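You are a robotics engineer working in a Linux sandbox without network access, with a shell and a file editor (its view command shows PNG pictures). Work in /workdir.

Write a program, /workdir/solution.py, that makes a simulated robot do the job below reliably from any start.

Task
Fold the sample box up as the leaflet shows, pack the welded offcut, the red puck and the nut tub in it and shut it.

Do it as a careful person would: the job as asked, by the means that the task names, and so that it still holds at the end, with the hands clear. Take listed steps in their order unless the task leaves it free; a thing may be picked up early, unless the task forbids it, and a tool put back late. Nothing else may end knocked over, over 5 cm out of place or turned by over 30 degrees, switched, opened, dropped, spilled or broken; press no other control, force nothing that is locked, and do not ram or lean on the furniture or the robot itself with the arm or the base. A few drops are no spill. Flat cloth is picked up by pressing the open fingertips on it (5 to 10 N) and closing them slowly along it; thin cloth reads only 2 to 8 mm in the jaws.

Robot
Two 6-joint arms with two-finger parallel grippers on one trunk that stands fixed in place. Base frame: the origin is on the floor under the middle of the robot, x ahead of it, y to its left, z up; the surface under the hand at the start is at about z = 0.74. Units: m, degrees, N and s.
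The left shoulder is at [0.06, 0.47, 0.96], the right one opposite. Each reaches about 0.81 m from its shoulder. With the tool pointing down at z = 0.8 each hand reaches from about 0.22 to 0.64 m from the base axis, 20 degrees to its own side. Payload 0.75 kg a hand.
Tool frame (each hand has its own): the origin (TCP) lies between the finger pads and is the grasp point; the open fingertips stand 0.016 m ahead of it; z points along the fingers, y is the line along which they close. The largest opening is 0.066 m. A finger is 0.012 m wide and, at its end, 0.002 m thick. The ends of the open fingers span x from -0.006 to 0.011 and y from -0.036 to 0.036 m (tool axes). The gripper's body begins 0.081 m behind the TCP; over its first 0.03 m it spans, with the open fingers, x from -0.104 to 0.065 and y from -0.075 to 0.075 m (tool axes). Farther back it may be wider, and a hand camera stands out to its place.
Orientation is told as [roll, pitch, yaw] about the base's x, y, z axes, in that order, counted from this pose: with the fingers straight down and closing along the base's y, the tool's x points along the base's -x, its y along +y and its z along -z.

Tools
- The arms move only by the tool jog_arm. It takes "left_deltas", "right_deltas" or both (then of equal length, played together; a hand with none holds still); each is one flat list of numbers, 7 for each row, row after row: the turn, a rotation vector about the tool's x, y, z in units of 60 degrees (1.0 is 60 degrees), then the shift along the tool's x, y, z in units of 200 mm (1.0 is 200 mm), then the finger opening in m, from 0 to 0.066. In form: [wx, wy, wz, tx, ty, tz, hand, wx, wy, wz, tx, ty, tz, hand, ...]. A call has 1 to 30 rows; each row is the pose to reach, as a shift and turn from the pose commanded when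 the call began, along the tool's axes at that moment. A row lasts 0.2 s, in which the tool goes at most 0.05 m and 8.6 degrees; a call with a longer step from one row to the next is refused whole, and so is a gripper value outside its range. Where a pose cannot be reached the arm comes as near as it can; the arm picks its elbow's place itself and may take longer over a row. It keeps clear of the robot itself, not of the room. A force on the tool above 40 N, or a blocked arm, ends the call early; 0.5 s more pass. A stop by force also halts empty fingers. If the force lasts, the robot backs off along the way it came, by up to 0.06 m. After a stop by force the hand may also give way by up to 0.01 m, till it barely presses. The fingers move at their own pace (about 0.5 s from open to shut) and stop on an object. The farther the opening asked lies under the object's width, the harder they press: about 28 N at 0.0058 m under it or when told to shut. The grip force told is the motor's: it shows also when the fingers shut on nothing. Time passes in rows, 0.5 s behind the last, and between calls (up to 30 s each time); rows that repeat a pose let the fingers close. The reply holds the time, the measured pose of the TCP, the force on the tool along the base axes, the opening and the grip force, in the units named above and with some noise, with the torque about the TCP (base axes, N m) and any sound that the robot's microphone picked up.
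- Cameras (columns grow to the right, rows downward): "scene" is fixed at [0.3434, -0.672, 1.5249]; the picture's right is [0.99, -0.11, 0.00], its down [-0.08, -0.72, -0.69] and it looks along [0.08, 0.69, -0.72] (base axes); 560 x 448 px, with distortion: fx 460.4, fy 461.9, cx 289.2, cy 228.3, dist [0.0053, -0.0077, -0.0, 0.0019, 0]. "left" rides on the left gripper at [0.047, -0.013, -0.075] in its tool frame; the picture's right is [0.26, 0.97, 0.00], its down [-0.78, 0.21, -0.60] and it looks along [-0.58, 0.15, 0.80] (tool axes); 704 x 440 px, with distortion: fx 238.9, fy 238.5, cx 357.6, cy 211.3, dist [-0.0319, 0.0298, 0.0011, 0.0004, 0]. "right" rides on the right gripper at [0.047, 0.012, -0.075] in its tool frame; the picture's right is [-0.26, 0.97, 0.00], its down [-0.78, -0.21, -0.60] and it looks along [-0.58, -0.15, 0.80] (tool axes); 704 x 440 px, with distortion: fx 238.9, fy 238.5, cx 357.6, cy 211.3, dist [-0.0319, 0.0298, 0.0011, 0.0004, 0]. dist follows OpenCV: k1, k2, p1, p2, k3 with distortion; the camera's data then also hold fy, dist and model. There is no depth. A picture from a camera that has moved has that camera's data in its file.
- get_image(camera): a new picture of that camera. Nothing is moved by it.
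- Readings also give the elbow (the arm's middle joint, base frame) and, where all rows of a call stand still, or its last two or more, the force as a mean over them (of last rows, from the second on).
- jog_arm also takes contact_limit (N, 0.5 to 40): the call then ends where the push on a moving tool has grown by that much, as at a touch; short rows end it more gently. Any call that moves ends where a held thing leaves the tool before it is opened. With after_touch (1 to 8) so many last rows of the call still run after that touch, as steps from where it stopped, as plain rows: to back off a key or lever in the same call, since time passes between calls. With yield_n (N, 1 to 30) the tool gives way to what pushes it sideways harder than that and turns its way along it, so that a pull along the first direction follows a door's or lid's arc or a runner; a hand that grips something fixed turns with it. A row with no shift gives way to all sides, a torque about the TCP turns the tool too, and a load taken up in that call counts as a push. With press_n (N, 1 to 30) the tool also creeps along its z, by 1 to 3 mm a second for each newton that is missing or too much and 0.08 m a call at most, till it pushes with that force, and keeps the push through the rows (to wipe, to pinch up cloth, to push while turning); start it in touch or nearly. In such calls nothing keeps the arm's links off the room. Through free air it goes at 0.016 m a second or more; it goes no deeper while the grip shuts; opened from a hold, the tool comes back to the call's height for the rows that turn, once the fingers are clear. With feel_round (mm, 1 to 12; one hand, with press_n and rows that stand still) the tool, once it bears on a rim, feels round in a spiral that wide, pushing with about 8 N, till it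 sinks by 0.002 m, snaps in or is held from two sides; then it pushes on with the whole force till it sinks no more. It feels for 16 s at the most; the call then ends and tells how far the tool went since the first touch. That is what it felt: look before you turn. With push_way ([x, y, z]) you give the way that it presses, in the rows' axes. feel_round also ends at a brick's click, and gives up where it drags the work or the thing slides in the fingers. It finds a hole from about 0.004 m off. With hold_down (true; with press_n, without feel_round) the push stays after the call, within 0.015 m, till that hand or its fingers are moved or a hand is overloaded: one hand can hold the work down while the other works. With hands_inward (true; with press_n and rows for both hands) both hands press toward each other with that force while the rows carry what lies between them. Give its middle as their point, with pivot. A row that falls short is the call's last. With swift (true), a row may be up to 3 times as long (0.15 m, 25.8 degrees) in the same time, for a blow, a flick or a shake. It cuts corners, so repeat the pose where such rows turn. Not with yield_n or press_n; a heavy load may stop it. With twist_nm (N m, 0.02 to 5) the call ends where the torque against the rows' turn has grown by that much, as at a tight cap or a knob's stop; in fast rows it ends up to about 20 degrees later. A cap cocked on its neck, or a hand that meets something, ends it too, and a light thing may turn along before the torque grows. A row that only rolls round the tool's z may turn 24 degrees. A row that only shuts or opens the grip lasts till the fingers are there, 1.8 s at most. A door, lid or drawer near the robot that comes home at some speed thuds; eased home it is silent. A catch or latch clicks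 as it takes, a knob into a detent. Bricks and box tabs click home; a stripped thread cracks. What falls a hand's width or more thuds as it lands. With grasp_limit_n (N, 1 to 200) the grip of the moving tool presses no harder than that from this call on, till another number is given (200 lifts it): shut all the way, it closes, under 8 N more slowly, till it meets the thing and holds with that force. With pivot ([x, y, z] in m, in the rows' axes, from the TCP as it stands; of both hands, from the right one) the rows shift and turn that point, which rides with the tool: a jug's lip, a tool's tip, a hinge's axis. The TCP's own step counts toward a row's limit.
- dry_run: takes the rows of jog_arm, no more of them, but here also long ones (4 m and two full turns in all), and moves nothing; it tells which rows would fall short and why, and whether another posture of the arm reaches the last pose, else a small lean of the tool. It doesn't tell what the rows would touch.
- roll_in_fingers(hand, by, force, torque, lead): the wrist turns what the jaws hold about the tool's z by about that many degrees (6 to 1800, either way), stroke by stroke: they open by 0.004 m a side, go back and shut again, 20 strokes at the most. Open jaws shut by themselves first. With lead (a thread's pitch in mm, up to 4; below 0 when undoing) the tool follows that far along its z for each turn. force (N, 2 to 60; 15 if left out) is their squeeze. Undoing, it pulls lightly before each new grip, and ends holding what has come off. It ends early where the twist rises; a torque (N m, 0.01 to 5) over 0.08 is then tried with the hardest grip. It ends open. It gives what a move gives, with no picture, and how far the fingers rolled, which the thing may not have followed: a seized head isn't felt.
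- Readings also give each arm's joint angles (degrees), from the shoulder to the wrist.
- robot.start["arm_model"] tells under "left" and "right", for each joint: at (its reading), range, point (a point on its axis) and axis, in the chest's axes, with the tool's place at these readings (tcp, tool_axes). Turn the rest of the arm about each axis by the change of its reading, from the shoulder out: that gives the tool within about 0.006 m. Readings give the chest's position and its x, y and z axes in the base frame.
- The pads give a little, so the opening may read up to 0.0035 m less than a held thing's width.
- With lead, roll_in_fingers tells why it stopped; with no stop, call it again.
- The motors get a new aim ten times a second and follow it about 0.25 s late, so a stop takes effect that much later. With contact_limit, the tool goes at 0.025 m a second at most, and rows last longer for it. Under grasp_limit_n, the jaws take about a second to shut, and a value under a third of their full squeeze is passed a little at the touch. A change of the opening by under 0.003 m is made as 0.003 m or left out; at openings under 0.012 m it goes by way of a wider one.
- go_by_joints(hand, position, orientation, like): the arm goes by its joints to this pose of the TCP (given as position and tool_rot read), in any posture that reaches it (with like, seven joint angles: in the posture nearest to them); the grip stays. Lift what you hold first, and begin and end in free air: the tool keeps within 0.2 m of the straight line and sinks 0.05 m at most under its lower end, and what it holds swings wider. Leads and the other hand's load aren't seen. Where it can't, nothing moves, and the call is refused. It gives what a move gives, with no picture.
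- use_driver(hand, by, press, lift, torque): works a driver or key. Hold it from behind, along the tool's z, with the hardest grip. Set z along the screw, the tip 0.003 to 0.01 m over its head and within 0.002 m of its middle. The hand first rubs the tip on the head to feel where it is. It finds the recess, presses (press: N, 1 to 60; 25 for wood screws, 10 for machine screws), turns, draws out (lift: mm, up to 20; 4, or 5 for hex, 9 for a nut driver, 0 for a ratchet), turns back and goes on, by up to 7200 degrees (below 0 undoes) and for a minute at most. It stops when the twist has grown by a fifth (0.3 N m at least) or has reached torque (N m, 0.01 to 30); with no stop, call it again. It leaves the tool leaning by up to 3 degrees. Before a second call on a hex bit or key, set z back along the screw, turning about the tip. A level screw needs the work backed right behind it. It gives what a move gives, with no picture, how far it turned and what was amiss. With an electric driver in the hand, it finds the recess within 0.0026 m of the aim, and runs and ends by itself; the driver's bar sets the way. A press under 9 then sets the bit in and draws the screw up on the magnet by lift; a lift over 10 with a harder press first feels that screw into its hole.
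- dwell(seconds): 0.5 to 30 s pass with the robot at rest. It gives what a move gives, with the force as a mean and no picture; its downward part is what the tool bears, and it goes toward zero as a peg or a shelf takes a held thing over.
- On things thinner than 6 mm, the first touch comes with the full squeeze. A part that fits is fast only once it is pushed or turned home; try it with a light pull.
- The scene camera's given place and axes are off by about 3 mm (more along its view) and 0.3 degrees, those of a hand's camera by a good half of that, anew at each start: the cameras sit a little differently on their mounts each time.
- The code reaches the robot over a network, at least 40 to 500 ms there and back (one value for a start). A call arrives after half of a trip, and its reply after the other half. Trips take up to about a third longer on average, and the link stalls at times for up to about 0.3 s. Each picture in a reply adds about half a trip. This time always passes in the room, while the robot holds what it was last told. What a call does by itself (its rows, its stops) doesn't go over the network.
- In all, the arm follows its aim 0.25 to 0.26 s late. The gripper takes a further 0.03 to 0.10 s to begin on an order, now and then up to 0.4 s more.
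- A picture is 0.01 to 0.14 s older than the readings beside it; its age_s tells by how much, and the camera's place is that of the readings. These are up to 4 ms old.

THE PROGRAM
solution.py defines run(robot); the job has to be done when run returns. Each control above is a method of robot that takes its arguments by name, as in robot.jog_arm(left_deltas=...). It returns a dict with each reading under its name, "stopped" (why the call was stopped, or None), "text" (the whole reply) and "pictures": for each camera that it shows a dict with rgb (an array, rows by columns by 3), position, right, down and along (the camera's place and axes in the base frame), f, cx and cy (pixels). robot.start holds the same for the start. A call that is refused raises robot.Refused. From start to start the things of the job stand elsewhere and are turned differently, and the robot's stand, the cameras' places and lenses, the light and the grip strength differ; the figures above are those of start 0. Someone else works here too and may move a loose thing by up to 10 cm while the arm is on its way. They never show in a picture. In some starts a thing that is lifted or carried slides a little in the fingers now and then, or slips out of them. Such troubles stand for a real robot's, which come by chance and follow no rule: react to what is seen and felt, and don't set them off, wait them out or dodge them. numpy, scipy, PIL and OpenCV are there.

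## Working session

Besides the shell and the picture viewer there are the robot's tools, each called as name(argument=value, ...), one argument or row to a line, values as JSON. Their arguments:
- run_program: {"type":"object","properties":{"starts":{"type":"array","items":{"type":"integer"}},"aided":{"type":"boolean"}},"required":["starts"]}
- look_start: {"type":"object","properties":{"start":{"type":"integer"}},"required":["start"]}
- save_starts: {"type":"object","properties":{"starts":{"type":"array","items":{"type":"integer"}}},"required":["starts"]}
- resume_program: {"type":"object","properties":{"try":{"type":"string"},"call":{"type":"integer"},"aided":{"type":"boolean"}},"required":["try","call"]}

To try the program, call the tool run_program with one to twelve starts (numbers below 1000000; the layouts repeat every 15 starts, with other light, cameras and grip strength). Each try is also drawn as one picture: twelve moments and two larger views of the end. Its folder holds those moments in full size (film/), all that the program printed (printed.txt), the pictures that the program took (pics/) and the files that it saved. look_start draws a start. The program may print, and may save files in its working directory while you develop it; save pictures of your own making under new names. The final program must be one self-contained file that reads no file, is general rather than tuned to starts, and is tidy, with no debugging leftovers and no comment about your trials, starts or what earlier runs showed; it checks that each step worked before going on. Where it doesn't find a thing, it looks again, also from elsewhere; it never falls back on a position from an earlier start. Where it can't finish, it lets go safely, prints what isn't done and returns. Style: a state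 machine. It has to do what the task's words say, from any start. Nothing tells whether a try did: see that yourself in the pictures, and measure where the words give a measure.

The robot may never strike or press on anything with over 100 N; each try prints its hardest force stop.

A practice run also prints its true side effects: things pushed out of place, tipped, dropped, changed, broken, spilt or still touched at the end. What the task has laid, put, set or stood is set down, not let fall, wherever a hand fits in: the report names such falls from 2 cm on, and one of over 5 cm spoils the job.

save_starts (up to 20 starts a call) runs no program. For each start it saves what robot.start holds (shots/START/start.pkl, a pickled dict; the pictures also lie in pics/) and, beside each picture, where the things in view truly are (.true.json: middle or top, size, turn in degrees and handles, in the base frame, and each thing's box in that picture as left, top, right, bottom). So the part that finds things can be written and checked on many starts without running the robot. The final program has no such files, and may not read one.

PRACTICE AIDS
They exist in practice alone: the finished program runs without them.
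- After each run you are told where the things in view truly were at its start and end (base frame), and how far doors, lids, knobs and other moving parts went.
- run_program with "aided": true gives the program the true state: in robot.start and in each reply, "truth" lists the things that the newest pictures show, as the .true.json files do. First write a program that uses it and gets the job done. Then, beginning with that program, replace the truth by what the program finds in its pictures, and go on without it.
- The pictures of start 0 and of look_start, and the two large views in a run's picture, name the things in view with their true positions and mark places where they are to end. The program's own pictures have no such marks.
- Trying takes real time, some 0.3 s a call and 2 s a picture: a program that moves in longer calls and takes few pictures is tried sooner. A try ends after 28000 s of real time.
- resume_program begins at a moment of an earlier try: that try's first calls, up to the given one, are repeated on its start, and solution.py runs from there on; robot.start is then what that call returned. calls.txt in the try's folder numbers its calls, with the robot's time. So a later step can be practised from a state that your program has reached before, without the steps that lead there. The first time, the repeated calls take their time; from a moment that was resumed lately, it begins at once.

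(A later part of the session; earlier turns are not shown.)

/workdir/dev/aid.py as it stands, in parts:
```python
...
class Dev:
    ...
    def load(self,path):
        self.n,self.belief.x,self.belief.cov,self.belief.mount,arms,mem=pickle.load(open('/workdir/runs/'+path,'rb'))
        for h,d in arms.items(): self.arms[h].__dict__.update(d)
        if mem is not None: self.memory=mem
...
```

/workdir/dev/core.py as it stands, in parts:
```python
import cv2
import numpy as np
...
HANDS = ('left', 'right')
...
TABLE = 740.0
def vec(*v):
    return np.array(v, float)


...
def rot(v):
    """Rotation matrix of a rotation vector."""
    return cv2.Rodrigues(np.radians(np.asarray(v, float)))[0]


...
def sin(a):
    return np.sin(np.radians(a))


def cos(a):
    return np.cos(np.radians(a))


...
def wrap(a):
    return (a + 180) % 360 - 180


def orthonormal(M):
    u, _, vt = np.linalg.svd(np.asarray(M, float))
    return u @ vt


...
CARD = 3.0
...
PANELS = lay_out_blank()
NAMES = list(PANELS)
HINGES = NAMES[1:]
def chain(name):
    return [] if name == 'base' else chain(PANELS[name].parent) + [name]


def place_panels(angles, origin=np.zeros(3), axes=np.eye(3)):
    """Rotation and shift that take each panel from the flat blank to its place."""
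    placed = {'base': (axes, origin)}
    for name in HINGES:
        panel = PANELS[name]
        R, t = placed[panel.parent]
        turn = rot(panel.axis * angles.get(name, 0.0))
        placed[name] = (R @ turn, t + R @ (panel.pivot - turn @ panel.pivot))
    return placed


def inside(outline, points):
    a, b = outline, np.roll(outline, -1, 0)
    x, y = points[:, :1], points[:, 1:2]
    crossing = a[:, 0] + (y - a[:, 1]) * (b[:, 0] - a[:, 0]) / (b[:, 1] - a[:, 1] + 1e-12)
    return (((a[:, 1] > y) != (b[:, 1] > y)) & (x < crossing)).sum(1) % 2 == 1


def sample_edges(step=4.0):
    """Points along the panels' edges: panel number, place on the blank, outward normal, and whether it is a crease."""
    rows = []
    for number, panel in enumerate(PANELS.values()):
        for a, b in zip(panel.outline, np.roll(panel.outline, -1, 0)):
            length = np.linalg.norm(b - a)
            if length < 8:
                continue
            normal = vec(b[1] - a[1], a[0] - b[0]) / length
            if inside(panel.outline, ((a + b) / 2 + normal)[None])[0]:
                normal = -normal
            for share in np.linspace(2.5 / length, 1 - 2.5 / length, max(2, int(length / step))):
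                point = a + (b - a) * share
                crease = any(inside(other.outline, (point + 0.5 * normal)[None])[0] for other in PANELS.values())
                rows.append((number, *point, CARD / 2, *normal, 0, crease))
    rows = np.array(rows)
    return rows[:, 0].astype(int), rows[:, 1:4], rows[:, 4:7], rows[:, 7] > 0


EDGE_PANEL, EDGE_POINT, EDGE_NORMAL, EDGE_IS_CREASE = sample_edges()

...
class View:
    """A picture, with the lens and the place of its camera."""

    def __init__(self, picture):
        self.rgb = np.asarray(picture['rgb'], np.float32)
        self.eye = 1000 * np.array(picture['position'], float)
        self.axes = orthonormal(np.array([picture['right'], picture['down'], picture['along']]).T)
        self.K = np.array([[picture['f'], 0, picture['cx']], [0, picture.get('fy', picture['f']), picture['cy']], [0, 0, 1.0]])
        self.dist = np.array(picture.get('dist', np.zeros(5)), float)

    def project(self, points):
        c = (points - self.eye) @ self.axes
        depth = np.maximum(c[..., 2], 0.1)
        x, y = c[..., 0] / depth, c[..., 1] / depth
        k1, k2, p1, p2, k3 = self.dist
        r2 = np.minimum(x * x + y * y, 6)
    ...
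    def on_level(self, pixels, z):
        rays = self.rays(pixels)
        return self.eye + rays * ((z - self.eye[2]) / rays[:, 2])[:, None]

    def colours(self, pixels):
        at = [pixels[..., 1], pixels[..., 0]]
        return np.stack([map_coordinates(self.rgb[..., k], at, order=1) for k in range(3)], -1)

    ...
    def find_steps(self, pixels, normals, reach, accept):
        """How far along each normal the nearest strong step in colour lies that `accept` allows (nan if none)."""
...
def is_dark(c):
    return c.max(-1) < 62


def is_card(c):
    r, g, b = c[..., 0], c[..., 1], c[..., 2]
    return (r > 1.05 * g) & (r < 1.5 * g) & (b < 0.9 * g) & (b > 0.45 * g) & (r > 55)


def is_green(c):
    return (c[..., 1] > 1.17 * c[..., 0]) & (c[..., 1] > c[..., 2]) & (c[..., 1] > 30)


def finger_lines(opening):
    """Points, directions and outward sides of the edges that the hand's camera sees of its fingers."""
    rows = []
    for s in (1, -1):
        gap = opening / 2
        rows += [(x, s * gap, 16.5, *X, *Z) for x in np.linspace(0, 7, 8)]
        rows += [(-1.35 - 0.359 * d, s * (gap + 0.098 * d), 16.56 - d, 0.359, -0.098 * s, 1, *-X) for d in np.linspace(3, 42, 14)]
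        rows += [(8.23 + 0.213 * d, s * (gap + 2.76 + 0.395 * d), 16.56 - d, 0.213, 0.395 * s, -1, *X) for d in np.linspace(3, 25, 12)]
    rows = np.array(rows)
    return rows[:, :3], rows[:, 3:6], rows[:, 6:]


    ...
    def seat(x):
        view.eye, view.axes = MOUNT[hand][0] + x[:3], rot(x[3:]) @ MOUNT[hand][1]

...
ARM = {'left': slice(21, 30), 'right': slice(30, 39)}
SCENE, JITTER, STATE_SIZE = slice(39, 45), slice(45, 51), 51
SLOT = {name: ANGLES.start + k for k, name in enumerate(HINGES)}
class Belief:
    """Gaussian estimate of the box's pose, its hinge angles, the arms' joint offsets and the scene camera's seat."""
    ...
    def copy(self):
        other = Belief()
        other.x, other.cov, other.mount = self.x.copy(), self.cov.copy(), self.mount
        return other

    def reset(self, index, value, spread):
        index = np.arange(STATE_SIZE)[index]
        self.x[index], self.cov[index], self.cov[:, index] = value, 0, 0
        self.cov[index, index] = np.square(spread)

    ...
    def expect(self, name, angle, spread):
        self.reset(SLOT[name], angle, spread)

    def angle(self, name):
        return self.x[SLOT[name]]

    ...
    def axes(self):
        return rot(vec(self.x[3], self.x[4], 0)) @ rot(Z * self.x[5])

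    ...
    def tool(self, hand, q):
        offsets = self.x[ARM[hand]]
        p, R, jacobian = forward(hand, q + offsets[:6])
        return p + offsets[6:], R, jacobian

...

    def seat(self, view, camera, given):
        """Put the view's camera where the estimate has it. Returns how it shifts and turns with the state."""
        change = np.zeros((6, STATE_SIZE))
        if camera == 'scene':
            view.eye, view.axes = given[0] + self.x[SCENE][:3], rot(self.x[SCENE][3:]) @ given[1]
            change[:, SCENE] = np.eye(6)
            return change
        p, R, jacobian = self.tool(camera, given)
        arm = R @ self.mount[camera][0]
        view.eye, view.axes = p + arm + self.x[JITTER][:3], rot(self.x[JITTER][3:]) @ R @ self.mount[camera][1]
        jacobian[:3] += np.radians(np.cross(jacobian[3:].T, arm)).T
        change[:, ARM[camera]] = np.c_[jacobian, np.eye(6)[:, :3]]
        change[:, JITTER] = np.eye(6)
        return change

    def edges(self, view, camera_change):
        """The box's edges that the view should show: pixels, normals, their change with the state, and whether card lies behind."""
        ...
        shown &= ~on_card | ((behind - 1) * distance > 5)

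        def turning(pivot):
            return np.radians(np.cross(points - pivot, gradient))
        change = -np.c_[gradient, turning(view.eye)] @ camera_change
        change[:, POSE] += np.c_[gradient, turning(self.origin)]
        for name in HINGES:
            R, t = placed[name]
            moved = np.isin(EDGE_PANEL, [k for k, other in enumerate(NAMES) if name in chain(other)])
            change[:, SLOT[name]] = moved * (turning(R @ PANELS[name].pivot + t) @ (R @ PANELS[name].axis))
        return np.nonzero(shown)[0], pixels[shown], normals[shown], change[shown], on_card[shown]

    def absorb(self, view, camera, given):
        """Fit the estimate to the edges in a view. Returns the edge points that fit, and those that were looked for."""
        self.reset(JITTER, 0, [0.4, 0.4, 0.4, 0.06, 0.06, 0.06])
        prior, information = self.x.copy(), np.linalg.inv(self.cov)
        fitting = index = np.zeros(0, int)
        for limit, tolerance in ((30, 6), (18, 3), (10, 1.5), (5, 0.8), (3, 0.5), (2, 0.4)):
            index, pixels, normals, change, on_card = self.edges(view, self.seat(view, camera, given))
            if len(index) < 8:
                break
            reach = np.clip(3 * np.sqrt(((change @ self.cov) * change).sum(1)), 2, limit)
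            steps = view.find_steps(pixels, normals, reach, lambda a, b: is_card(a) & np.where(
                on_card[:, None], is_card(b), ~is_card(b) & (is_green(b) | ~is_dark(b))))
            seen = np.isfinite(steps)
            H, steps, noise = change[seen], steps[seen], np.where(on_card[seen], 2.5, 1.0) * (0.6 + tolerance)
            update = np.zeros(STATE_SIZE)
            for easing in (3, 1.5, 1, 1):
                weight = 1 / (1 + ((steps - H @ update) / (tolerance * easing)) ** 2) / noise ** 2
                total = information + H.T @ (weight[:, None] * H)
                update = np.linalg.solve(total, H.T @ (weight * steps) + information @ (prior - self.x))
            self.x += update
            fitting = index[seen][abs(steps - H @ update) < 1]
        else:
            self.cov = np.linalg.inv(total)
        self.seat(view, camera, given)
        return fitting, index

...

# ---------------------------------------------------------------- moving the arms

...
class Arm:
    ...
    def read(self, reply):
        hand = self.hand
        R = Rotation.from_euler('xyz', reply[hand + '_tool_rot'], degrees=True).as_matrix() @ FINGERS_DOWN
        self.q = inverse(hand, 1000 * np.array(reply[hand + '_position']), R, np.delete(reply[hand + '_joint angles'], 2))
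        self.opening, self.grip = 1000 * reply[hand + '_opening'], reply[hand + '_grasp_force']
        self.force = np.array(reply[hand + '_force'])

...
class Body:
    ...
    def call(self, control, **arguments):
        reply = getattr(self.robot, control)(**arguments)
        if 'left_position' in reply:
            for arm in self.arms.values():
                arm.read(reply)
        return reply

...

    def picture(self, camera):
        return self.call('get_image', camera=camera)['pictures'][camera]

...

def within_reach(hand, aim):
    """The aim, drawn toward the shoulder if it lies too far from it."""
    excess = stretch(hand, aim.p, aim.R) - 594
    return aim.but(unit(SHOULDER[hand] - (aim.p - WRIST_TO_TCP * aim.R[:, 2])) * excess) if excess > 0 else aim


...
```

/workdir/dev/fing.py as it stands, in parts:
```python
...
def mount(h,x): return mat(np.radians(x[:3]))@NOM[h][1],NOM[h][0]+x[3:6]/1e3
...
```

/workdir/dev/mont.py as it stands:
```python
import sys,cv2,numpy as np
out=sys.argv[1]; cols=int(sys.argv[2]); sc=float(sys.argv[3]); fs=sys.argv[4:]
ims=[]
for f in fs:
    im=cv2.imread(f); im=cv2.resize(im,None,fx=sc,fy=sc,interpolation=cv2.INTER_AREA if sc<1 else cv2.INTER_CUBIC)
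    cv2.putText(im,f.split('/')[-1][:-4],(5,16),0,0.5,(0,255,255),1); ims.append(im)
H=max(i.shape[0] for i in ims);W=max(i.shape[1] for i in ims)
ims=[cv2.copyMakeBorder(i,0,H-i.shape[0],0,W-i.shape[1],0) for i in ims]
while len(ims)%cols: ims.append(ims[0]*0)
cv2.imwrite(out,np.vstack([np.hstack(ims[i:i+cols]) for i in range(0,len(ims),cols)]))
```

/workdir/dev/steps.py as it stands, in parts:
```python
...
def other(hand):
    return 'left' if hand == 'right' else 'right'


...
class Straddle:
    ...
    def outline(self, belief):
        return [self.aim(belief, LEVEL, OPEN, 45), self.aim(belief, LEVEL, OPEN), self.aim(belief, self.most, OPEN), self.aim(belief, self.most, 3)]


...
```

View /workdir/start0/pics/000_scene.png

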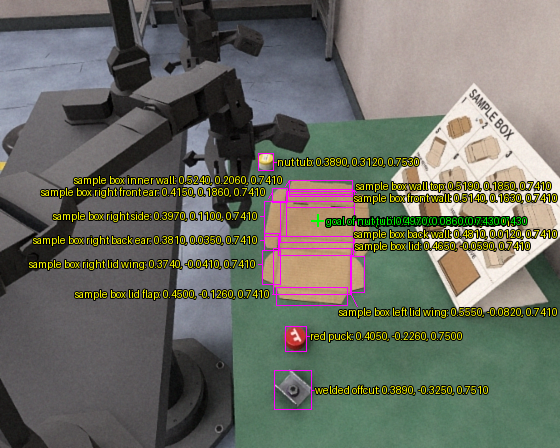

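```bash
cd /workdir; sed -n '12,60p' runs/062_start15/solution.py; python3 - <<'E'
import re
s=open('dev/core.py').read()
s=s.replace('''    """A picture, with the lens and the place of its camera."""

    def __init__(self, picture):
        self.rgb = np.asarray(picture['rgb'], np.float32)
        self.eye = 1000 * np.array(picture['position'], float)
        self.axes = orthonormal(np.array([picture['right'], picture['down'], picture['along']]).T)
''','''    """A picture, with the lens and the place of its camera; for a hand's camera, also the hand and its joints' readings."""

    def __init__(self, picture, hand=None, q=None):
        self.rgb, self.hand, self.q = np.asarray(picture['rgb'], np.float32), hand, q
        self.eye = 1000 * np.array(picture['position'], float)
        self.axes = orthonormal(np.array([picture['right'], picture['down'], picture['along']]).T)
        self.told = self.eye, self.axes
''')
s=s.replace('''    def seat(self, view, camera, given):''','''    def seat(self, view):''')
s=s.replace('''        if camera == 'scene':
            view.eye, view.axes = given[0] + self.x[SCENE][:3], rot(self.x[SCENE][3:]) @ given[1]
            change[:, SCENE] = np.eye(6)
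            return change
        p, R, jacobian = self.tool(camera, given)
        arm = R @ self.mount[camera][0]
        view.eye, view.axes = p + arm + self.x[JITTER][:3], rot(self.x[JITTER][3:]) @ R @ self.mount[camera][1]
        jacobian[:3] += np.radians(np.cross(jacobian[3:].T, arm)).T
        change[:, ARM[camera]] = np.c_[jacobian, np.eye(6)[:, :3]]''','''        if not view.hand:
            view.eye, view.axes = view.told[0] + self.x[SCENE][:3], rot(self.x[SCENE][3:]) @ view.told[1]
            change[:, SCENE] = np.eye(6)
            return change
        p, R, jacobian = self.tool(view.hand, view.q)
        arm = R @ self.mount[view.hand][0]
        view.eye, view.axes = p + arm + self.x[JITTER][:3], rot(self.x[JITTER][3:]) @ R @ self.mount[view.hand][1]
        jacobian[:3] += np.radians(np.cross(jacobian[3:].T, arm)).T
        change[:, ARM[view.hand]] = np.c_[jacobian, np.eye(6)[:, :3]]''')
a=s.index("    def absorb(self, view, camera, given):"); b=s.index("# ---------------------------------------------------------------- moving the arms")
s=s[:a]+'''    def absorb(self, view):
        """Fit the estimate to the edges in a view. Returns the panel numbers of the edge points that fit,
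        and of those that were looked for where nothing hides them."""
        self.reset(JITTER, 0, [0.4, 0.4, 0.4, 0.06, 0.06, 0.06])
        prior, information = self.x.copy(), np.linalg.inv(self.cov)
        for limit, tolerance in ((30, 6), (18, 3), (10, 1.5), (5, 0.8), (3, 0.5), (2, 0.4)):
            index, pixels, normals, change, on_card = self.edges(view, self.seat(view))
            if len(index) < 8:
                self.x = prior
                return np.zeros(0, int), np.zeros(0, int)
            reach = np.clip(3 * np.sqrt(((change @ self.cov) * change).sum(1)), 2, limit)
            steps = view.find_steps(pixels, normals, reach, lambda a, b: is_card(a) & np.where(
                on_card[:, None], is_card(b), ~is_card(b) & (is_green(b) | ~is_dark(b))))
            seen = np.isfinite(steps)
            H, steps, noise = change[seen], steps[seen], np.where(on_card[seen], 2.5, 1.0) * (0.6 + tolerance)
            update = np.zeros(STATE_SIZE)
            for easing in (3, 1.5, 1, 1):
                weight = 1 / (1 + ((steps - H @ update) / (tolerance * easing)) ** 2) / noise ** 2
                total = information + H.T @ (weight[:, None] * H)
                update = np.linalg.solve(total, H.T @ (weight * steps) + information @ (prior - self.x))
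            self.x += update
        self.cov = np.linalg.inv(total)
        self.seat(view)
        seen[seen] = abs(steps - H @ update) < 1
        hidden = is_gripper(view.colours(pixels - 2.5 * normals)) | is_gripper(view.colours(pixels + 2.5 * normals))
        return EDGE_PANEL[index[seen]], EDGE_PANEL[index[seen | ~(hidden | on_card)]]

    def support(self, views, name, angle):
        """How well some views bear out that a crease stands near an angle."""
        trial = self.copy()
        trial.expect(name, angle, 7)
        counts = [[np.isin(panels, MOVED_BY[name]).sum() for panels in trial.absorb(view)] for view in views]
        fitting, sought = np.sum(counts, 0)
        return fitting / (sought + 8)

    def guess(self, views, name, angles):
        self.expect(name, max(angles, key=lambda angle: self.support(views, name, angle)), 7)


'''+s[b:]
s=s.replace('''            moved = np.isin(EDGE_PANEL, [k for k, other in enumerate(NAMES) if name in chain(other)])
            change[:, SLOT[name]] = moved * (turning''','''            change[:, SLOT[name]] = np.isin(EDGE_PANEL, MOVED_BY[name]) * (turning''')
s=s.replace('''def place_panels(''','''MOVED_BY = {name: [number for number, panel in enumerate(NAMES) if name in chain(panel)] for name in HINGES}


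def place_panels(''')
s=s.replace('''def finger_lines(''','''def is_gripper(c):
    return is_dark(c) & ~is_green(c) & ~is_card(c)


def finger_lines(''')
s=s.replace('''    """Points along the panels' edges: panel number, place on the blank, outward normal, and whether it is a crease."""''','''    """Points along the panels' edges: panel number, place on the blank, and outward normal."""''')
s=s.replace('''                point = a + (b - a) * share
                crease = any(inside(other.outline, (point + 0.5 * normal)[None])[0] for other in PANELS.values())
                rows.append((number, *point, CARD / 2, *normal, 0, crease))
    rows = np.array(rows)
    return rows[:, 0].astype(int), rows[:, 1:4], rows[:, 4:7], rows[:, 7] > 0


EDGE_PANEL, EDGE_POINT, EDGE_NORMAL, EDGE_IS_CREASE = sample_edges()''','''                rows.append((number, *(a + (b - a) * share), CARD / 2, *normal, 0))
    rows = np.array(rows)
    return rows[:, 0].astype(int), rows[:, 1:4], rows[:, 4:7]


EDGE_PANEL, EDGE_POINT, EDGE_NORMAL = sample_edges()''')
a=s.index("    def picture(self, camera):"); b=s.index("def within_reach(")
s=s[:a]+'''    def view(self, camera):
        picture = self.call('get_image', camera=camera)['pictures'][camera]
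        view = View(picture, camera, self.arms[camera].q) if camera in HANDS else View(picture)
        self.belief.seat(view)
        return view


'''+s[b:]
open('dev/core.py','w').write(s)
E
cat > dev/tq.py <<'E'
from core import *
import pickle,glob,time
rng=np.random.default_rng(0); out=[]; t=time.time(); n=0
for f in sorted(glob.glob('../runs/0[3-6][0-9]_start13/look_*.pkl'))[-230::3]:
    d=pickle.load(open(f,'rb')); c=d['cam']; v=View(d['pic'],*((c,d['q'][c]) if c!='scene' else ()))
    B=Belief(); B.x,B.cov,B.mount=d['after'].copy(),d['cov'].copy(),d['mount']
    r=[]
    for shift in (0,8,20,60):
        T=B.copy(); a=rng.uniform(0,360); T.x[:2]+=shift*vec(cos(a),sin(a)); fit,so=T.absorb(v); n+=1
        r.append(f'{len(fit)/(len(so)+1e-9):.2f}'+(f'/{len(so)}' if not shift else ''))
    out.append(f[8:11]+f[-8:-4]+c[0]+' '+' '.join(r))
for i in range(0,len(out),4): print(' | '.join(out[i:i+4]))
print((time.time()-t)/n)
E
cd dev; python3 tq.py
```

```text
def job(robot):
    b=D(robot); b.seed(); B=b.belief; data=[]; truth={}
    def shot(cam,tag):
        p=b.picture(cam); truth.update(b.T); data.append(dict(tag=tag,cam=cam,pic=p,q=b.arms[cam].q if cam!='scene' else None))
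    for pitch in (-10,18):
        goals={h:Aim([330+2.5*pitch,np.sign(SHOULDER[h][1])*190,1080],rot(-Y*pitch)@FINGERS_DOWN,OPEN) for h in HANDS}
        b.move({h:[g] for h,g in goals.items()},free=True,stay=1)
        for h in HANDS: shot(h,f's{pitch}')
    b.park(*HANDS); shot('scene','park')
    for name,z in (('welded offcut',752),('red puck',752),('nut tub',754)):
        t=truth[name]; c=vec(*(1000*np.array(t['centre'][:2])),z)
        heads=[t['yaw']+90] if name[0]=='w' else range(0,180,15)
        opts=[]
        for h,hd,lean,flip in itertools.product(HANDS,heads,(0,-10,10,-20,20),(1,-1)):
            a=Aim.tip(c,tool_axes(vec(cos(hd),sin(hd),0),lean,0,flip),OPEN)
            opts.append((b.room(h,[a,a.but(Z*70)],NOTHING),0.3*abs(lean),(h,a)))
        h,a=best(opts,name); b.park(other(h))
        b.travel({h:a.but(Z*70)},TABLE+120); shot(h,name+' 70')
        b.move({h:[a.but(Z*28)]},free=True,stay=1); shot(h,name+' 28')
    pickle.dump(dict(data=data,truth=truth,mount=B.mount),open('data.pkl','wb'))
030_039r 0.89/65 0.35 0.00 0.00 | 031_030r 0.86/66 0.24 0.00 0.07 | 031_036r 0.87/62 0.15 0.00 0.00 | 032_029l 0.97/35 0.94 0.73 0.46
033_046r 0.87/101 0.87 0.86 0.02 | 035_003l 0.97/177 0.97 0.98 0.35 | 035_010l 1.00/170 0.46 0.10 0.08 | 035_021l 0.92/201 0.90 0.42 0.01
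035_033r 0.19/128 0.11 0.13 0.15 | 035_048r 0.24/134 0.23 0.16 0.21 | 035_066l 0.07/74 0.05 0.06 0.00 | 035_074l 0.05/97 0.01 0.07 0.03
036_002s 0.99/276 0.99 0.99 0.82 | 036_006l 0.97/174 0.94 0.43 0.21 | 036_015l 0.91/173 0.67 0.47 0.04 | 036_027r 0.86/186 0.79 0.40 0.13
036_040l 0.71/86 0.29 0.01 0.12 | 036_056r 0.96/154 0.73 0.06 0.05 | 036_071r 0.71/127 0.19 0.08 0.13 | 036_079l 0.78/90 0.18 0.03 0.00
037_074l 0.92/116 0.25 0.00 0.00 | 038_088l 0.94/67 0.91 0.10 0.05 | 039_100r 0.82/110 0.41 0.20 0.26 | 039_116r 0.83/114 0.25 0.26 0.14
039_134l 0.58/161 0.56 0.58 0.01 | 039_145r 0.94/194 0.93 0.78 0.07 | 040_151r 0.93/183 0.93 0.58 0.17 | 040_170r 0.73/128 0.73 0.73 0.00
040_180r 0.90/164 0.88 0.83 0.01 | 040_203r 0.90/161 0.91 0.86 0.08 | 040_223r 0.88/160 0.87 0.67 0.09 | 041_184l 0.97/61 0.65 0.07 0.01
041_201l 1.00/58 0.09 0.00 0.00 | 041_213l 0.90/103 0.27 0.20 0.01 | 041_227l 0.80/120 0.03 0.01 0.02 | 041_239l 0.92/118 0.31 0.20 0.09
041_256l 0.94/99 0.61 0.09 0.12 | 044_259r 0.90/214 0.33 0.21 0.07 | 044_273r 0.87/86 0.25 0.32 0.06 | 046_276l 0.85/65 0.14 0.01 0.02
048_329r 0.96/125 0.06 0.04 0.01 | 049_346l 0.99/67 0.98 0.60 0.09 | 049_358l 0.95/214 0.29 0.03 0.04 | 049_373l 0.96/129 0.03 0.08 0.07
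049_390l 0.94/33 0.91 0.02 0.03 | 049_402l 0.92/97 0.71 0.24 0.02 | 049_416l 0.94/143 0.94 0.84 0.03 | 049_432l 0.05/73 0.02 0.02 0.00
049_446l 0.96/78 0.29 0.00 0.06 | 050_463l 0.93/147 0.48 0.05 0.04 | 050_483r 0.72/240 0.05 0.02 0.03 | 050_498l 0.80/30 0.69 0.18 0.10
050_516l 0.93/96 0.91 0.70 0.12 | 050_532l 0.96/76 0.95 0.88 0.00 | 051_546r 0.92/258 0.34 0.21 0.13 | 051_562l 0.92/95 0.86 0.62 0.63
051_575r 0.96/104 0.20 0.19 0.13 | 052_581r 0.52/75 0.34 0.05 0.05 | 052_596r 0.78/83 0.52 0.12 0.01 | 052_613r 0.89/70 0.62 0.20 0.10
053_596r 0.81/84 0.39 0.12 0.10 | 053_613r 0.64/80 0.13 0.04 0.11 | 054_638r 0.94/259 0.95 0.21 0.16 | 056_446l 0.95/83 0.35 0.02 0.11
056_463l 0.94/83 0.94 0.52 0.08 | 056_477r 0.91/270 0.47 0.12 0.04 | 056_492l 0.87/39 0.84 0.37 0.07 | 056_510l 0.94/96 0.95 0.46 0.06
056_526l 0.94/69 0.99 0.21 0.45 | 056_538l 0.90/337 0.46 0.51 0.30 | 056_553l 0.93/286 0.34 0.09 0.46 | 057_575r 0.88/143 0.89 0.35 0.15
058_575r 0.89/122 0.91 0.72 0.17 | 061_556r 0.85/218 0.56 0.13 0.02 | 063_556l 0.96/152 0.66 0.02 0.03 | 063_571l 0.93/129 0.32 0.04 0.04
064_569l 0.85/133 0.16 0.11 0.06
0.137908145204767
```

```bash
cd /workdir/dev; cat > sight.py <<'E'
from core import *

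# ---------------------------------------------------------------- finding things by their outlines


def is_red(c):
    return (c[..., 0] > 1.9 * c[..., 1]) & (c[..., 0] > 1.7 * c[..., 2]) & (c[..., 0] > 45)


def is_yellow(c):
    return (c[..., 2] < 0.45 * c[..., 1]) & (c[..., 0] > 0.9 * c[..., 1]) & (c[..., 0] < 1.5 * c[..., 1]) & (c[..., 1] > 70)


def is_colourless(c):
    return ~(is_green(c) | is_card(c) | is_red(c) | is_yellow(c))


def morph(mask, operation, size):
    return cv2.morphologyEx(mask.astype(np.uint8), operation, cv2.getStructuringElement(cv2.MORPH_ELLIPSE, (size, size))) > 0


def blobs(mask, least):
    """The columns and rows of each connected part of a mask that has at least so many pixels, the largest first."""
    _, labels, stats, _ = cv2.connectedComponentsWithStats(mask.astype(np.uint8))
    areas = stats[:, cv2.CC_STAT_AREA]
    return [np.argwhere(labels == number)[:, ::-1] for number in np.argsort(-areas) if number and areas[number] >= least]


def robot_pixels(view):
    """The dark parts of a picture that reach in from its border."""
    labels = cv2.connectedComponents(morph(is_gripper(view.rgb), cv2.MORPH_CLOSE, 3).astype(np.uint8))[1]
    return morph(np.isin(labels, np.setdiff1d(np.r_[labels[0], labels[-1], labels[:, 0], labels[:, -1]], 0)), cv2.MORPH_DILATE, 5)


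def evidence(view, colour):
    """For each pixel: 1 where it has a colour, -1 where it has another, and 0 where the robot or a label may hide it."""
    smooth = cv2.blur(view.rgb, (3, 3))
    against = ~is_colourless(smooth) if colour in (is_red, is_yellow) else True
    return np.where(robot_pixels(view), 0, np.where(colour(smooth), 1, -1 * against)).astype(np.float32)


def posed(points, pose):
    return points @ rot(Z * pose[3]).T + pose[:3]


def silhouette(view, solids, pose):
    mask = np.zeros(view.rgb.shape[:2], np.uint8)
    for points in solids:
        corners = (16 * view.project(posed(points, pose))).clip(-1e5, 1e5).astype(np.int32)
        cv2.fillConvexPoly(mask, cv2.convexHull(corners), 1, shift=4)
    return mask


def climb(score, x, steps, halvings):
    """Pattern search for the x with the highest score."""
    x = np.array(x, float)
    top = score(x)
    for halving in range(halvings):
        moves = np.r_[steps, -steps] / 2 ** halving
        for _ in range(12):
            scores = [score(x + move) for move in moves]
            if max(scores) <= top:
                break
            x, top = x + moves[np.argmax(scores)], max(scores)
    return x, top


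def match(view, values, solids, starts, steps):
    """The pose (x, y, z, heading) at which some solids cover the evidence best, and how sure that is, up to 1."""
    def score(pose):
        mask = silhouette(view, solids, pose)
        return cv2.mean(values, mask)[0] * cv2.countNonZero(mask)
    pose, _ = max((climb(score, start, steps, 1) for start in starts), key=lambda found: found[1])
    pose, top = climb(score, pose, steps / 2, 3)
    mask = silhouette(view, solids, pose)
    area = cv2.countNonZero(mask) + 1
    rim = morph(mask, cv2.MORPH_DILATE, 2 * int(2 + np.sqrt(area) / 12) + 1) & ~morph(mask, cv2.MORPH_DILATE, 3)
    return pose, top / area - (values[rim] > 0).sum() / (rim.sum() + 1)


def in_work_area(point):
    return 170 < point[0] < 740 and abs(point[1]) < 560


def seek_box(view, angles):
    """The pose that best explains the largest patch of card in a view, or None."""
    values = evidence(view, is_card)
    solids = [np.c_[PANELS[name].outline, np.full(len(PANELS[name].outline), CARD)] @ R.T + t
              for name, (R, t) in place_panels(angles).items()]
    middle = np.concatenate(solids).mean(0)
    for pixels in blobs(morph(values > 0, cv2.MORPH_OPEN, 3), 800):
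        spot = view.on_level([pixels.mean(0)], TABLE + middle[2])[0]
        if in_work_area(spot):
            starts = [(*(spot - rot(Z * heading) @ middle)[:2], TABLE, heading) for heading in range(0, 360, 30)]
            return match(view, values, solids, starts, np.diag([16.0, 16, 0, 10])[[0, 1, 3]])[0]
    return None


def disc(radius, *levels):
    return np.array([(radius * cos(a), radius * sin(a), z) for a in range(0, 360, 15) for z in levels])


def block(*spans):
    return np.array(list(itertools.product(*spans)), float)


class Item:
    """A thing to pack. Its pose is the place of its foot and the heading of its length; the fingers take it by its width."""

    def __init__(self, name, colour, solids, sure):
        self.name, self.colour, self.solids, self.sure = name, colour, solids, sure
        self.length, self.width, self.height = np.concatenate(solids).max(0) * [2, 2, 1]
        self.round = len(solids) == 1
        self.pose = None   # while it stands on the table
        self.seat = None   # its pose in the box's axes, once it is packed

    def fit(self, view, pose, values=None):
        """The pose near a given one at which a view shows the item, and how sure that is (1 is sure enough)."""
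        starts = [pose + vec(0, 0, 0, turn) for turn in ((0,) if self.round else range(0, 180, 30))]
        steps = np.diag([4.0, 4, 0, 10])[[0, 1] if self.round else [0, 1, 3]]
        pose, quality = match(view, evidence(view, self.colour) if values is None else values, self.solids, starts, steps)
        return pose, quality / self.sure

    def seek(self, view, level):
        """The places in a view where the item may be, standing at a level, each with how sure that is."""
        values = evidence(view, self.colour)
        mask = values > 0 if self.round else morph(values > 0, cv2.MORPH_OPEN, 3)
        for pixels in blobs(morph(mask, cv2.MORPH_CLOSE, 5), 25)[:12]:
            pose = vec(*view.on_level([pixels.mean(0)], level + 0.7 * self.height)[0, :2], level, 0)
            area = cv2.contourArea(cv2.convexHull(pixels.astype(np.int32)))
            if in_work_area(pose) and 0.35 < area / (silhouette(view, self.solids, pose).sum() + 1) < 2.5:
                yield self.fit(view, pose, values)

    def spheres(self, pose):
        centres = block((12 - self.length / 2, self.length / 2 - 12), (12 - self.width / 2, self.width / 2 - 12), (11, self.height - 11))
        return np.c_[posed(centres, pose), np.full(len(centres), 11.0 if self.round else 13.0)]


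def things_to_pack():
    channel = [block((-25, 25), (-20, 20), (0, 3))] + [block((-25, 25), (17 * s, 20 * s), (0, 22)) for s in (1, -1)]
    return [Item('welded offcut', is_colourless, channel, 0.6),
            Item('red puck', is_red, [disc(20, 0, 20)], 0.4),
            Item('nut tub', is_yellow, [disc(21, 21, 26)], 0.2)]


class Table:
    """The outline of the table's top, and of the leaflet that stands on it, from some views."""

    def __init__(self, views):
        cells = np.stack(np.meshgrid(np.arange(150, 900, 5.0), np.arange(-750, 750, 5.0), TABLE, indexing='ij'), -1)[:, :, 0]
        green, white = np.zeros((2, *cells.shape[:2]), bool)
        for view in views:
            colours = view.colours(view.project(cells)) * ((cells - view.eye) @ view.axes[:, 2] > 50)[..., None]
            green |= morph(is_green(colours), cv2.MORPH_OPEN, 3)
            white |= is_colourless(colours) & (colours.min(-1) > 110)

        def places(mask, least):
            columns, rows = np.concatenate([np.zeros((0, 2), int)] + blobs(mask, least)).T
            return cells[rows, columns]
        self.outline = cv2.convexHull(places(green, 300)[:, :2].astype(np.float32))
        taken = places(morph(morph(white & ~green, cv2.MORPH_CLOSE, 7), cv2.MORPH_OPEN, 7), 400)
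        taken = taken[[self.margin(cell) > 25 for cell in taken]] if len(taken) else taken
        self.feet = np.array([taken[taken[:, 1] == y].min(0) for y in np.unique(taken[:, 1])[::3]]).reshape(-1, 3)
        self.obstacles = np.array([(x + 10, y, TABLE + z, 16) for x, y, _ in self.feet if x < 720 for z in range(15, 190, 28)]).reshape(-1, 4)

    def margin(self, point):
        """How far within the table's edge a point lies."""
        return cv2.pointPolygonTest(self.outline, (float(point[0]), float(point[1])), True)
E
sed -i 's/^import cv2$/import contextlib\nimport itertools\n\nimport cv2/' core.py
cat > ts.py <<'E'
from sight import *
import pickle,time,sys,glob
np.set_printoptions(precision=1,suppress=True,linewidth=200)
P=np.load('true_start_pose.npy'); ims=[]
for f in sorted(glob.glob('../runs/062*/data.pkl')):
    D=pickle.load(open(f,'rb')); k=int(f.split('start')[1].split('/')[0]); B=Belief(); B.mount=D['mount']; t=time.time()
    V=[]
    for d in D['data']:
        v=View(d['pic'],*((d['cam'],d['q']) if d['cam']!='scene' else ())); v.tag=d['tag']; B.seat(v); V.append(v)
    S=V[:5]; res=[seek_box(v,{}) for v in S[2:]]
    print(k,[(None if p is None else (np.r_[p[:2]-P[k%15][:2],wrap(p[3]-P[k%15][2])].round()).tolist()) for p in res],round(time.time()-t,1))
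    B.reset([0,1,5],res[-1][[0,1,3]],[25,25,6])
    print('  fit',[(lambda a,b:f'{len(a)}/{len(b)}')(*B.absorb(v)) for v in S[::-1]],B.x[[0,1,5]]-P[k%15])
    for v in V: B.seat(v)
    t=time.time()
    for it in things_to_pack():
        T=D['truth'][it.name]; c=np.r_[1000*np.array(T['centre'][:2]),T['yaw']]; o=[]
        for v in S+[v for v in V if v.tag.startswith(it.name)]:
            F=[(p,q) for p,q in it.seek(v,TABLE) if q>0.7]
            o.append('+'.join(f"{q:.1f}({p[0]-c[0]:.0f},{p[1]-c[1]:.0f}"+('' if it.round else f",{(p[3]-c[2]+90)%180-90:.0f}")+')' for p,q in F) or '-')
        print('  ',it.name[:6],*o)
    T=Table(S); print('   t',round(time.time()-t,1),'edge',[round(400-T.margin((400,y))) for y in (-200,0,200)],len(T.feet))
    g=np.stack(np.meshgrid(np.arange(900,150,-2.5),np.arange(750,-750,-2.5),TABLE,indexing='ij'),-1)[:,:,0]
    im=np.max([v.colours(v.project(g)) for v in S[2:4]],0).astype(np.uint8)[...,::-1].copy()
    px=lambda p:(int((750-p[1])/2.5),int((900-p[0])/2.5))
    cv2.polylines(im,[np.array([px(p) for p in T.outline[:,0]])],True,(0,0,255))
    for p in T.feet: cv2.circle(im,px(p),2,(255,0,0),-1)
    ims.append(im)
ims.append(ims[0]*0); cv2.imwrite('../v/m.png',np.vstack([np.hstack(ims[i:i+2]) for i in (0,2,4)]))
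E
python3 ts.py
```

```text
15 [[-1.0, 2.0, -4.0], [-39.0, -75.0, 174.0], [1.0, 3.0, 0.0]] 1.6
  fit ['232/235', '138/138', '165/166', '180/182', '191/191'] [ 1.9 -1.1 -0.2]
   welded 0.8(153,33,59) 1.3(1,1,4) - 0.8(346,517,-10)+1.0(-1,3,2) 0.9(-133,-29,49)+1.0(4,1,-1) 1.5(1,-1,0) 1.5(0,-1,0)
   red pu 1.6(1,2) 1.5(1,-1) - 1.7(1,-0) - 1.7(1,-1) 1.8(1,-1)
   nut tu 1.4(2,-0) - 2.3(3,-0) - - 2.6(1,-0) 2.7(1,-1)
   t 1.5 edge [285, 285, 285] 29
19 [[-18.0, 10.0, -2.0], [6.0, 20.0, 3.0], [7.0, -5.0, -0.0]] 1.5
  fit ['287/291', '147/148', '149/150', '184/186', '201/203'] [ 7.4 -0.8 -0.3]
   welded - 1.2(5,0,1) 0.9(295,304,58) 1.2(7,-5,1) 1.4(3,-2,1) 1.5(2,-2,-0) 1.5(1,-2,1)
   red pu - 1.3(3,-1) 1.8(7,-5) 1.4(9,-2) 1.3(3,-2) 1.8(1,-4) 1.7(-0,-4)
   nut tu 1.6(8,0) - 2.3(9,-0) - - 2.5(7,0) 2.6(7,1)
   t 1.4 edge [340, 340, 340] 29
21 [[-18.0, 16.0, -5.0], [-3.0, -9.0, -1.0], [2.0, 3.0, 0.0]] 1.8
  fit ['170/172', '113/113', '109/109', '222/226', '173/177'] [ 3.8 -1.6 -0. ]
   welded 1.1(6,-2,2) 1.0(5,-2,5) - 1.1(5,-1,2) - 1.6(3,-1,0) 1.5(3,-1,0)+1.0(-202,-110,-5)
   red pu - 1.3(5,-4) - 1.5(5,-3) 1.0(2,0) 1.9(4,-0) 1.9(4,-0)
   nut tu - - 2.0(3,-3) - 0.7(3,3) 2.5(2,1) 2.6(2,1)
   t 1.8 edge [290, 290, 290] 29
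22 [[10.0, 13.0, 25.0], [15.0, -4.0, 2.0], [-5.0, -5.0, -1.0]] 1.4
  fit ['271/272', '172/175', '139/144', '197/199', '185/188'] [  4.3  -0.  360.1]
   welded 0.8(192,34,64) - - 1.2(5,-1,-1) 0.9(3,-1,4) 1.6(3,-0,0)+0.9(235,209,-61) 1.5(3,0,0)+1.1(-121,-79,-46)+0.9(-205,-23,-64)
   red pu 1.7(4,1) 1.6(3,0) - 1.8(4,-0) 1.4(2,-3) 1.8(3,2) 1.8(3,2)
   nut tu - - - - 1.2(3,-0) 2.3(7,0) 2.3(6,0)
   t 2.0 edge [290, 290, 290] 31
26 [[15.0, 23.0, 1.0], [-21.0, 31.0, 1.0], [-0.0, 1.0, -0.0]] 1.6
  fit ['229/231', '111/112', '125/126', '217/217', '193/199'] [ -3.   -6.6 359.7]
   welded 1.1(-5,-5,-4)+1.0(-114,246,-23) 1.5(-5,-5,1) - - - 1.5(-6,-3,1) 1.5(-6,-3,1)
   red pu 1.8(-3,-10) 1.3(-6,-4) - 1.6(-3,-8) - 1.7(-6,-6) 1.7(-6,-6)
   nut tu - - - - - 2.3(1,-3) 2.5(1,-4)
   t 1.3 edge [183, 184, 185] 33
```

View /workdir/v/m.png

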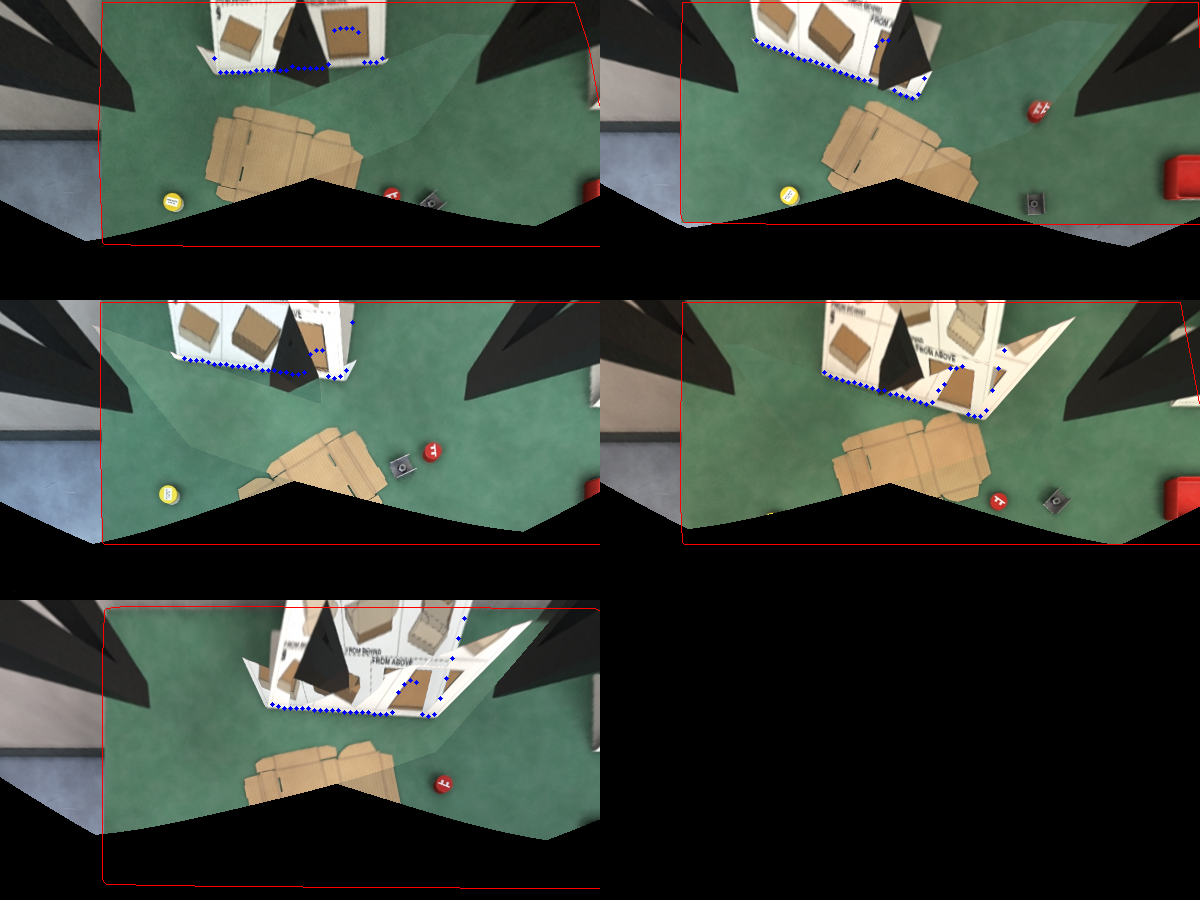

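```bash
cd /workdir; sed -n '12,60p' runs/049_start13/solution.py; grep -v '^ *$' runs/049_start13/printed.txt | cut -c1-140 | grep -v 'pinned' | head -64; python3 dev/mont.py v/m.png 2 0.8 runs/049_start13/look_42*.jpg runs/049_start13/look_43*.jpg; ls runs/049_start13/look_4[23]*.jpg
```

```text
    for k,v in {'front':89,'top':82,'inner':97,FE:90,FF:90,SN:88,SF:88}.items(): B.expect(k,v,0.5)
    b.turn_ear(BE,150); b.save()
    b.straddle(WN,155,70); b.save()
    b.carry(vec(400,10,-15)); b.save()
    b.turn_ear(BF,150); b.save()
    b.carry(vec(405,-40,25)); b.save()
    b.straddle(WF,155,70); b.save()
    b.bend('flap',SN,45,0.8); b.save()
    b.straddle('flap',155,70); b.save()
   ear ('back ear', -1) right [-84.   -0.    8.4] [-0.   5.  -8.7] lean 18
[343] pinched: front=89 top=82 inner=97 S+=88 S-=88 FE-=89 W-=9 box[413  14 742   9] |r e[1 1 0] o1.9 F[-8 -8  3]
[347] beside ear: |l e[-1  0  0] o0.0 F[ 1 -3  5]
[348] pushed: BE-=48 |l e[-4 -4  1] o0.0 F[-7 10  3]
[349] pushed: BE-=96 |l e[3 2 0] o0.0 F[-5 11  4]
[350] pushed: BE-=140 |l e[4 2 0] o0.0 F[-5 12  3]
[355] ear: BE-=70
   saved 355
   straddle left [-79.5 160.    0. ] 0 -1
[362] stroke to 78: W-=74 |l e[-3  1 -1] o45.6 F[-13  17  26]
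[364] rest: W-=36 |l e[ 0 -1  0] o65.9 F[  6 -11  -6]
[368] stroke to 155: W-=91 |l e[-1  1 -1] o35.6 F[ 1 -2 16]
[370] rest: W-=77 box[418  16 742  10] |l e[0 2 0] o65.8 F[ 2 -2 -8]
   saved 371
[376] pinched: |l e[-1 -1  3] o1.8 F[-6 14  4]
[380] carried: box[401  10 742 -15] |l e[ 1 -1  6] o58.1 F[ 1  0 -9]
   saved 380
   ear ('back ear', 1) right [84.  -0.   8.4] [-0.   5.  -8.7] lean 30
[387] pinched: FE+=89 |r e[-1  0 -2] o1.9 F[7 9 1]
[391] beside ear: |l e[1 0 1] o0.0 F[ 2 -1  4]
[392] pushed: BE+=24 |l e[6 3 7] o0.0 F[16 -6 -6]
[393] pushed: BE+=94 |l e[3 2 4] o0.0 F[-10   7   4]
[394] pushed: BE+=152 |l e[-6 -4 -7] o0.0 F[-12   9   4]
[399] ear: BE+=77 box[395  10 741 -15]
   saved 399
[404] pinched: BE-=46 |l e[ 1  0 -1] o1.9 F[ 4 -3  4]
[408] carried: BE-=54(69) box[409 -43 742  26] |l e[ 1 -2  5] o58.1 F[ 1 -2 -8]
   saved 408
   straddle left [ 79.5 160.    0. ] 0 1
[414] stroke to 79: W+=67 |l e[6 0 0] o42.8 F[ 2  2 13]
[416] rest: W+=34(39) BE-=54(70) |l e[ 1 -2  1] o66.0 F[-5 13  3]
[422] stroke to 155: W+=90 |l e[2 2 0] o32.9 F[-2  7 13]
[424] rest: W+=76 BE-=54(70) |l e[ 0 -3  3] o66.0 F[ 0 -2 -8]
   saved 425
   bend flap right [-84.8 -35.    6.5] [ 2.1  0.  -9.8] pin [ 40. 211.   3.] [  0.   0. -10.] 30.64116169227659
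[430] pinched: box[405 -44 755  26] |r e[-1 -1 -1] o1.9 F[-11  -6   5]
[434] pressed: box[405 -43 742  26] |l e[ 1 -1  0] o0.0 F[-1  6 16]
[435] swung: back=-5 flap=18 box[401 -36 800  26] |r e[-1 -1 -2] o3.5 F[  2   1 -11] |l e[ 1 -1 -1] o0.0 F[ 0  3 16]
[436] swung: flap=36 box[390 -13 853  26] |r e[ 0 -5 -4] o3.4 F[-14 -13  -1] |l e[ 1 -1 -1] o0.0 F[ 0  3 15]
[437] swung: back=-9 lid=-3 flap=49 box[380  10 884  26] |r e[ 1 -7 -3] o3.2 F[-17 -19  -2] |l e[ 1 -1 -1] o0.0 F[ 0  3 15]
[443] bent: back=1 lid=-1 flap=10 BE-=54(70) box[406 -44 741  26]
   saved 443
   straddle left [  0. 204.   0.] 0 -1
[450] stroke to 79: flap=78 |l e[0 1 0] o45.7 F[-4 23 26]
[452] rest: flap=38(16) BE-=54(70) |l e[ 0 -1  0] o66.0 F[  3 -13  -7]
[458] stroke to 155: flap=164 |l e[ 0  1 -1] o12.5 F[ 0 -2 22]
[460] rest: flap=86 BE-=54(70) box[410 -51 742  26] |l e[-1  1  0] o65.6 F[  2 -13  -7]
   saved 461
runs/049_start13/look_424.jpg
runs/049_start13/look_428.jpg
runs/049_start13/look_432.jpg
```

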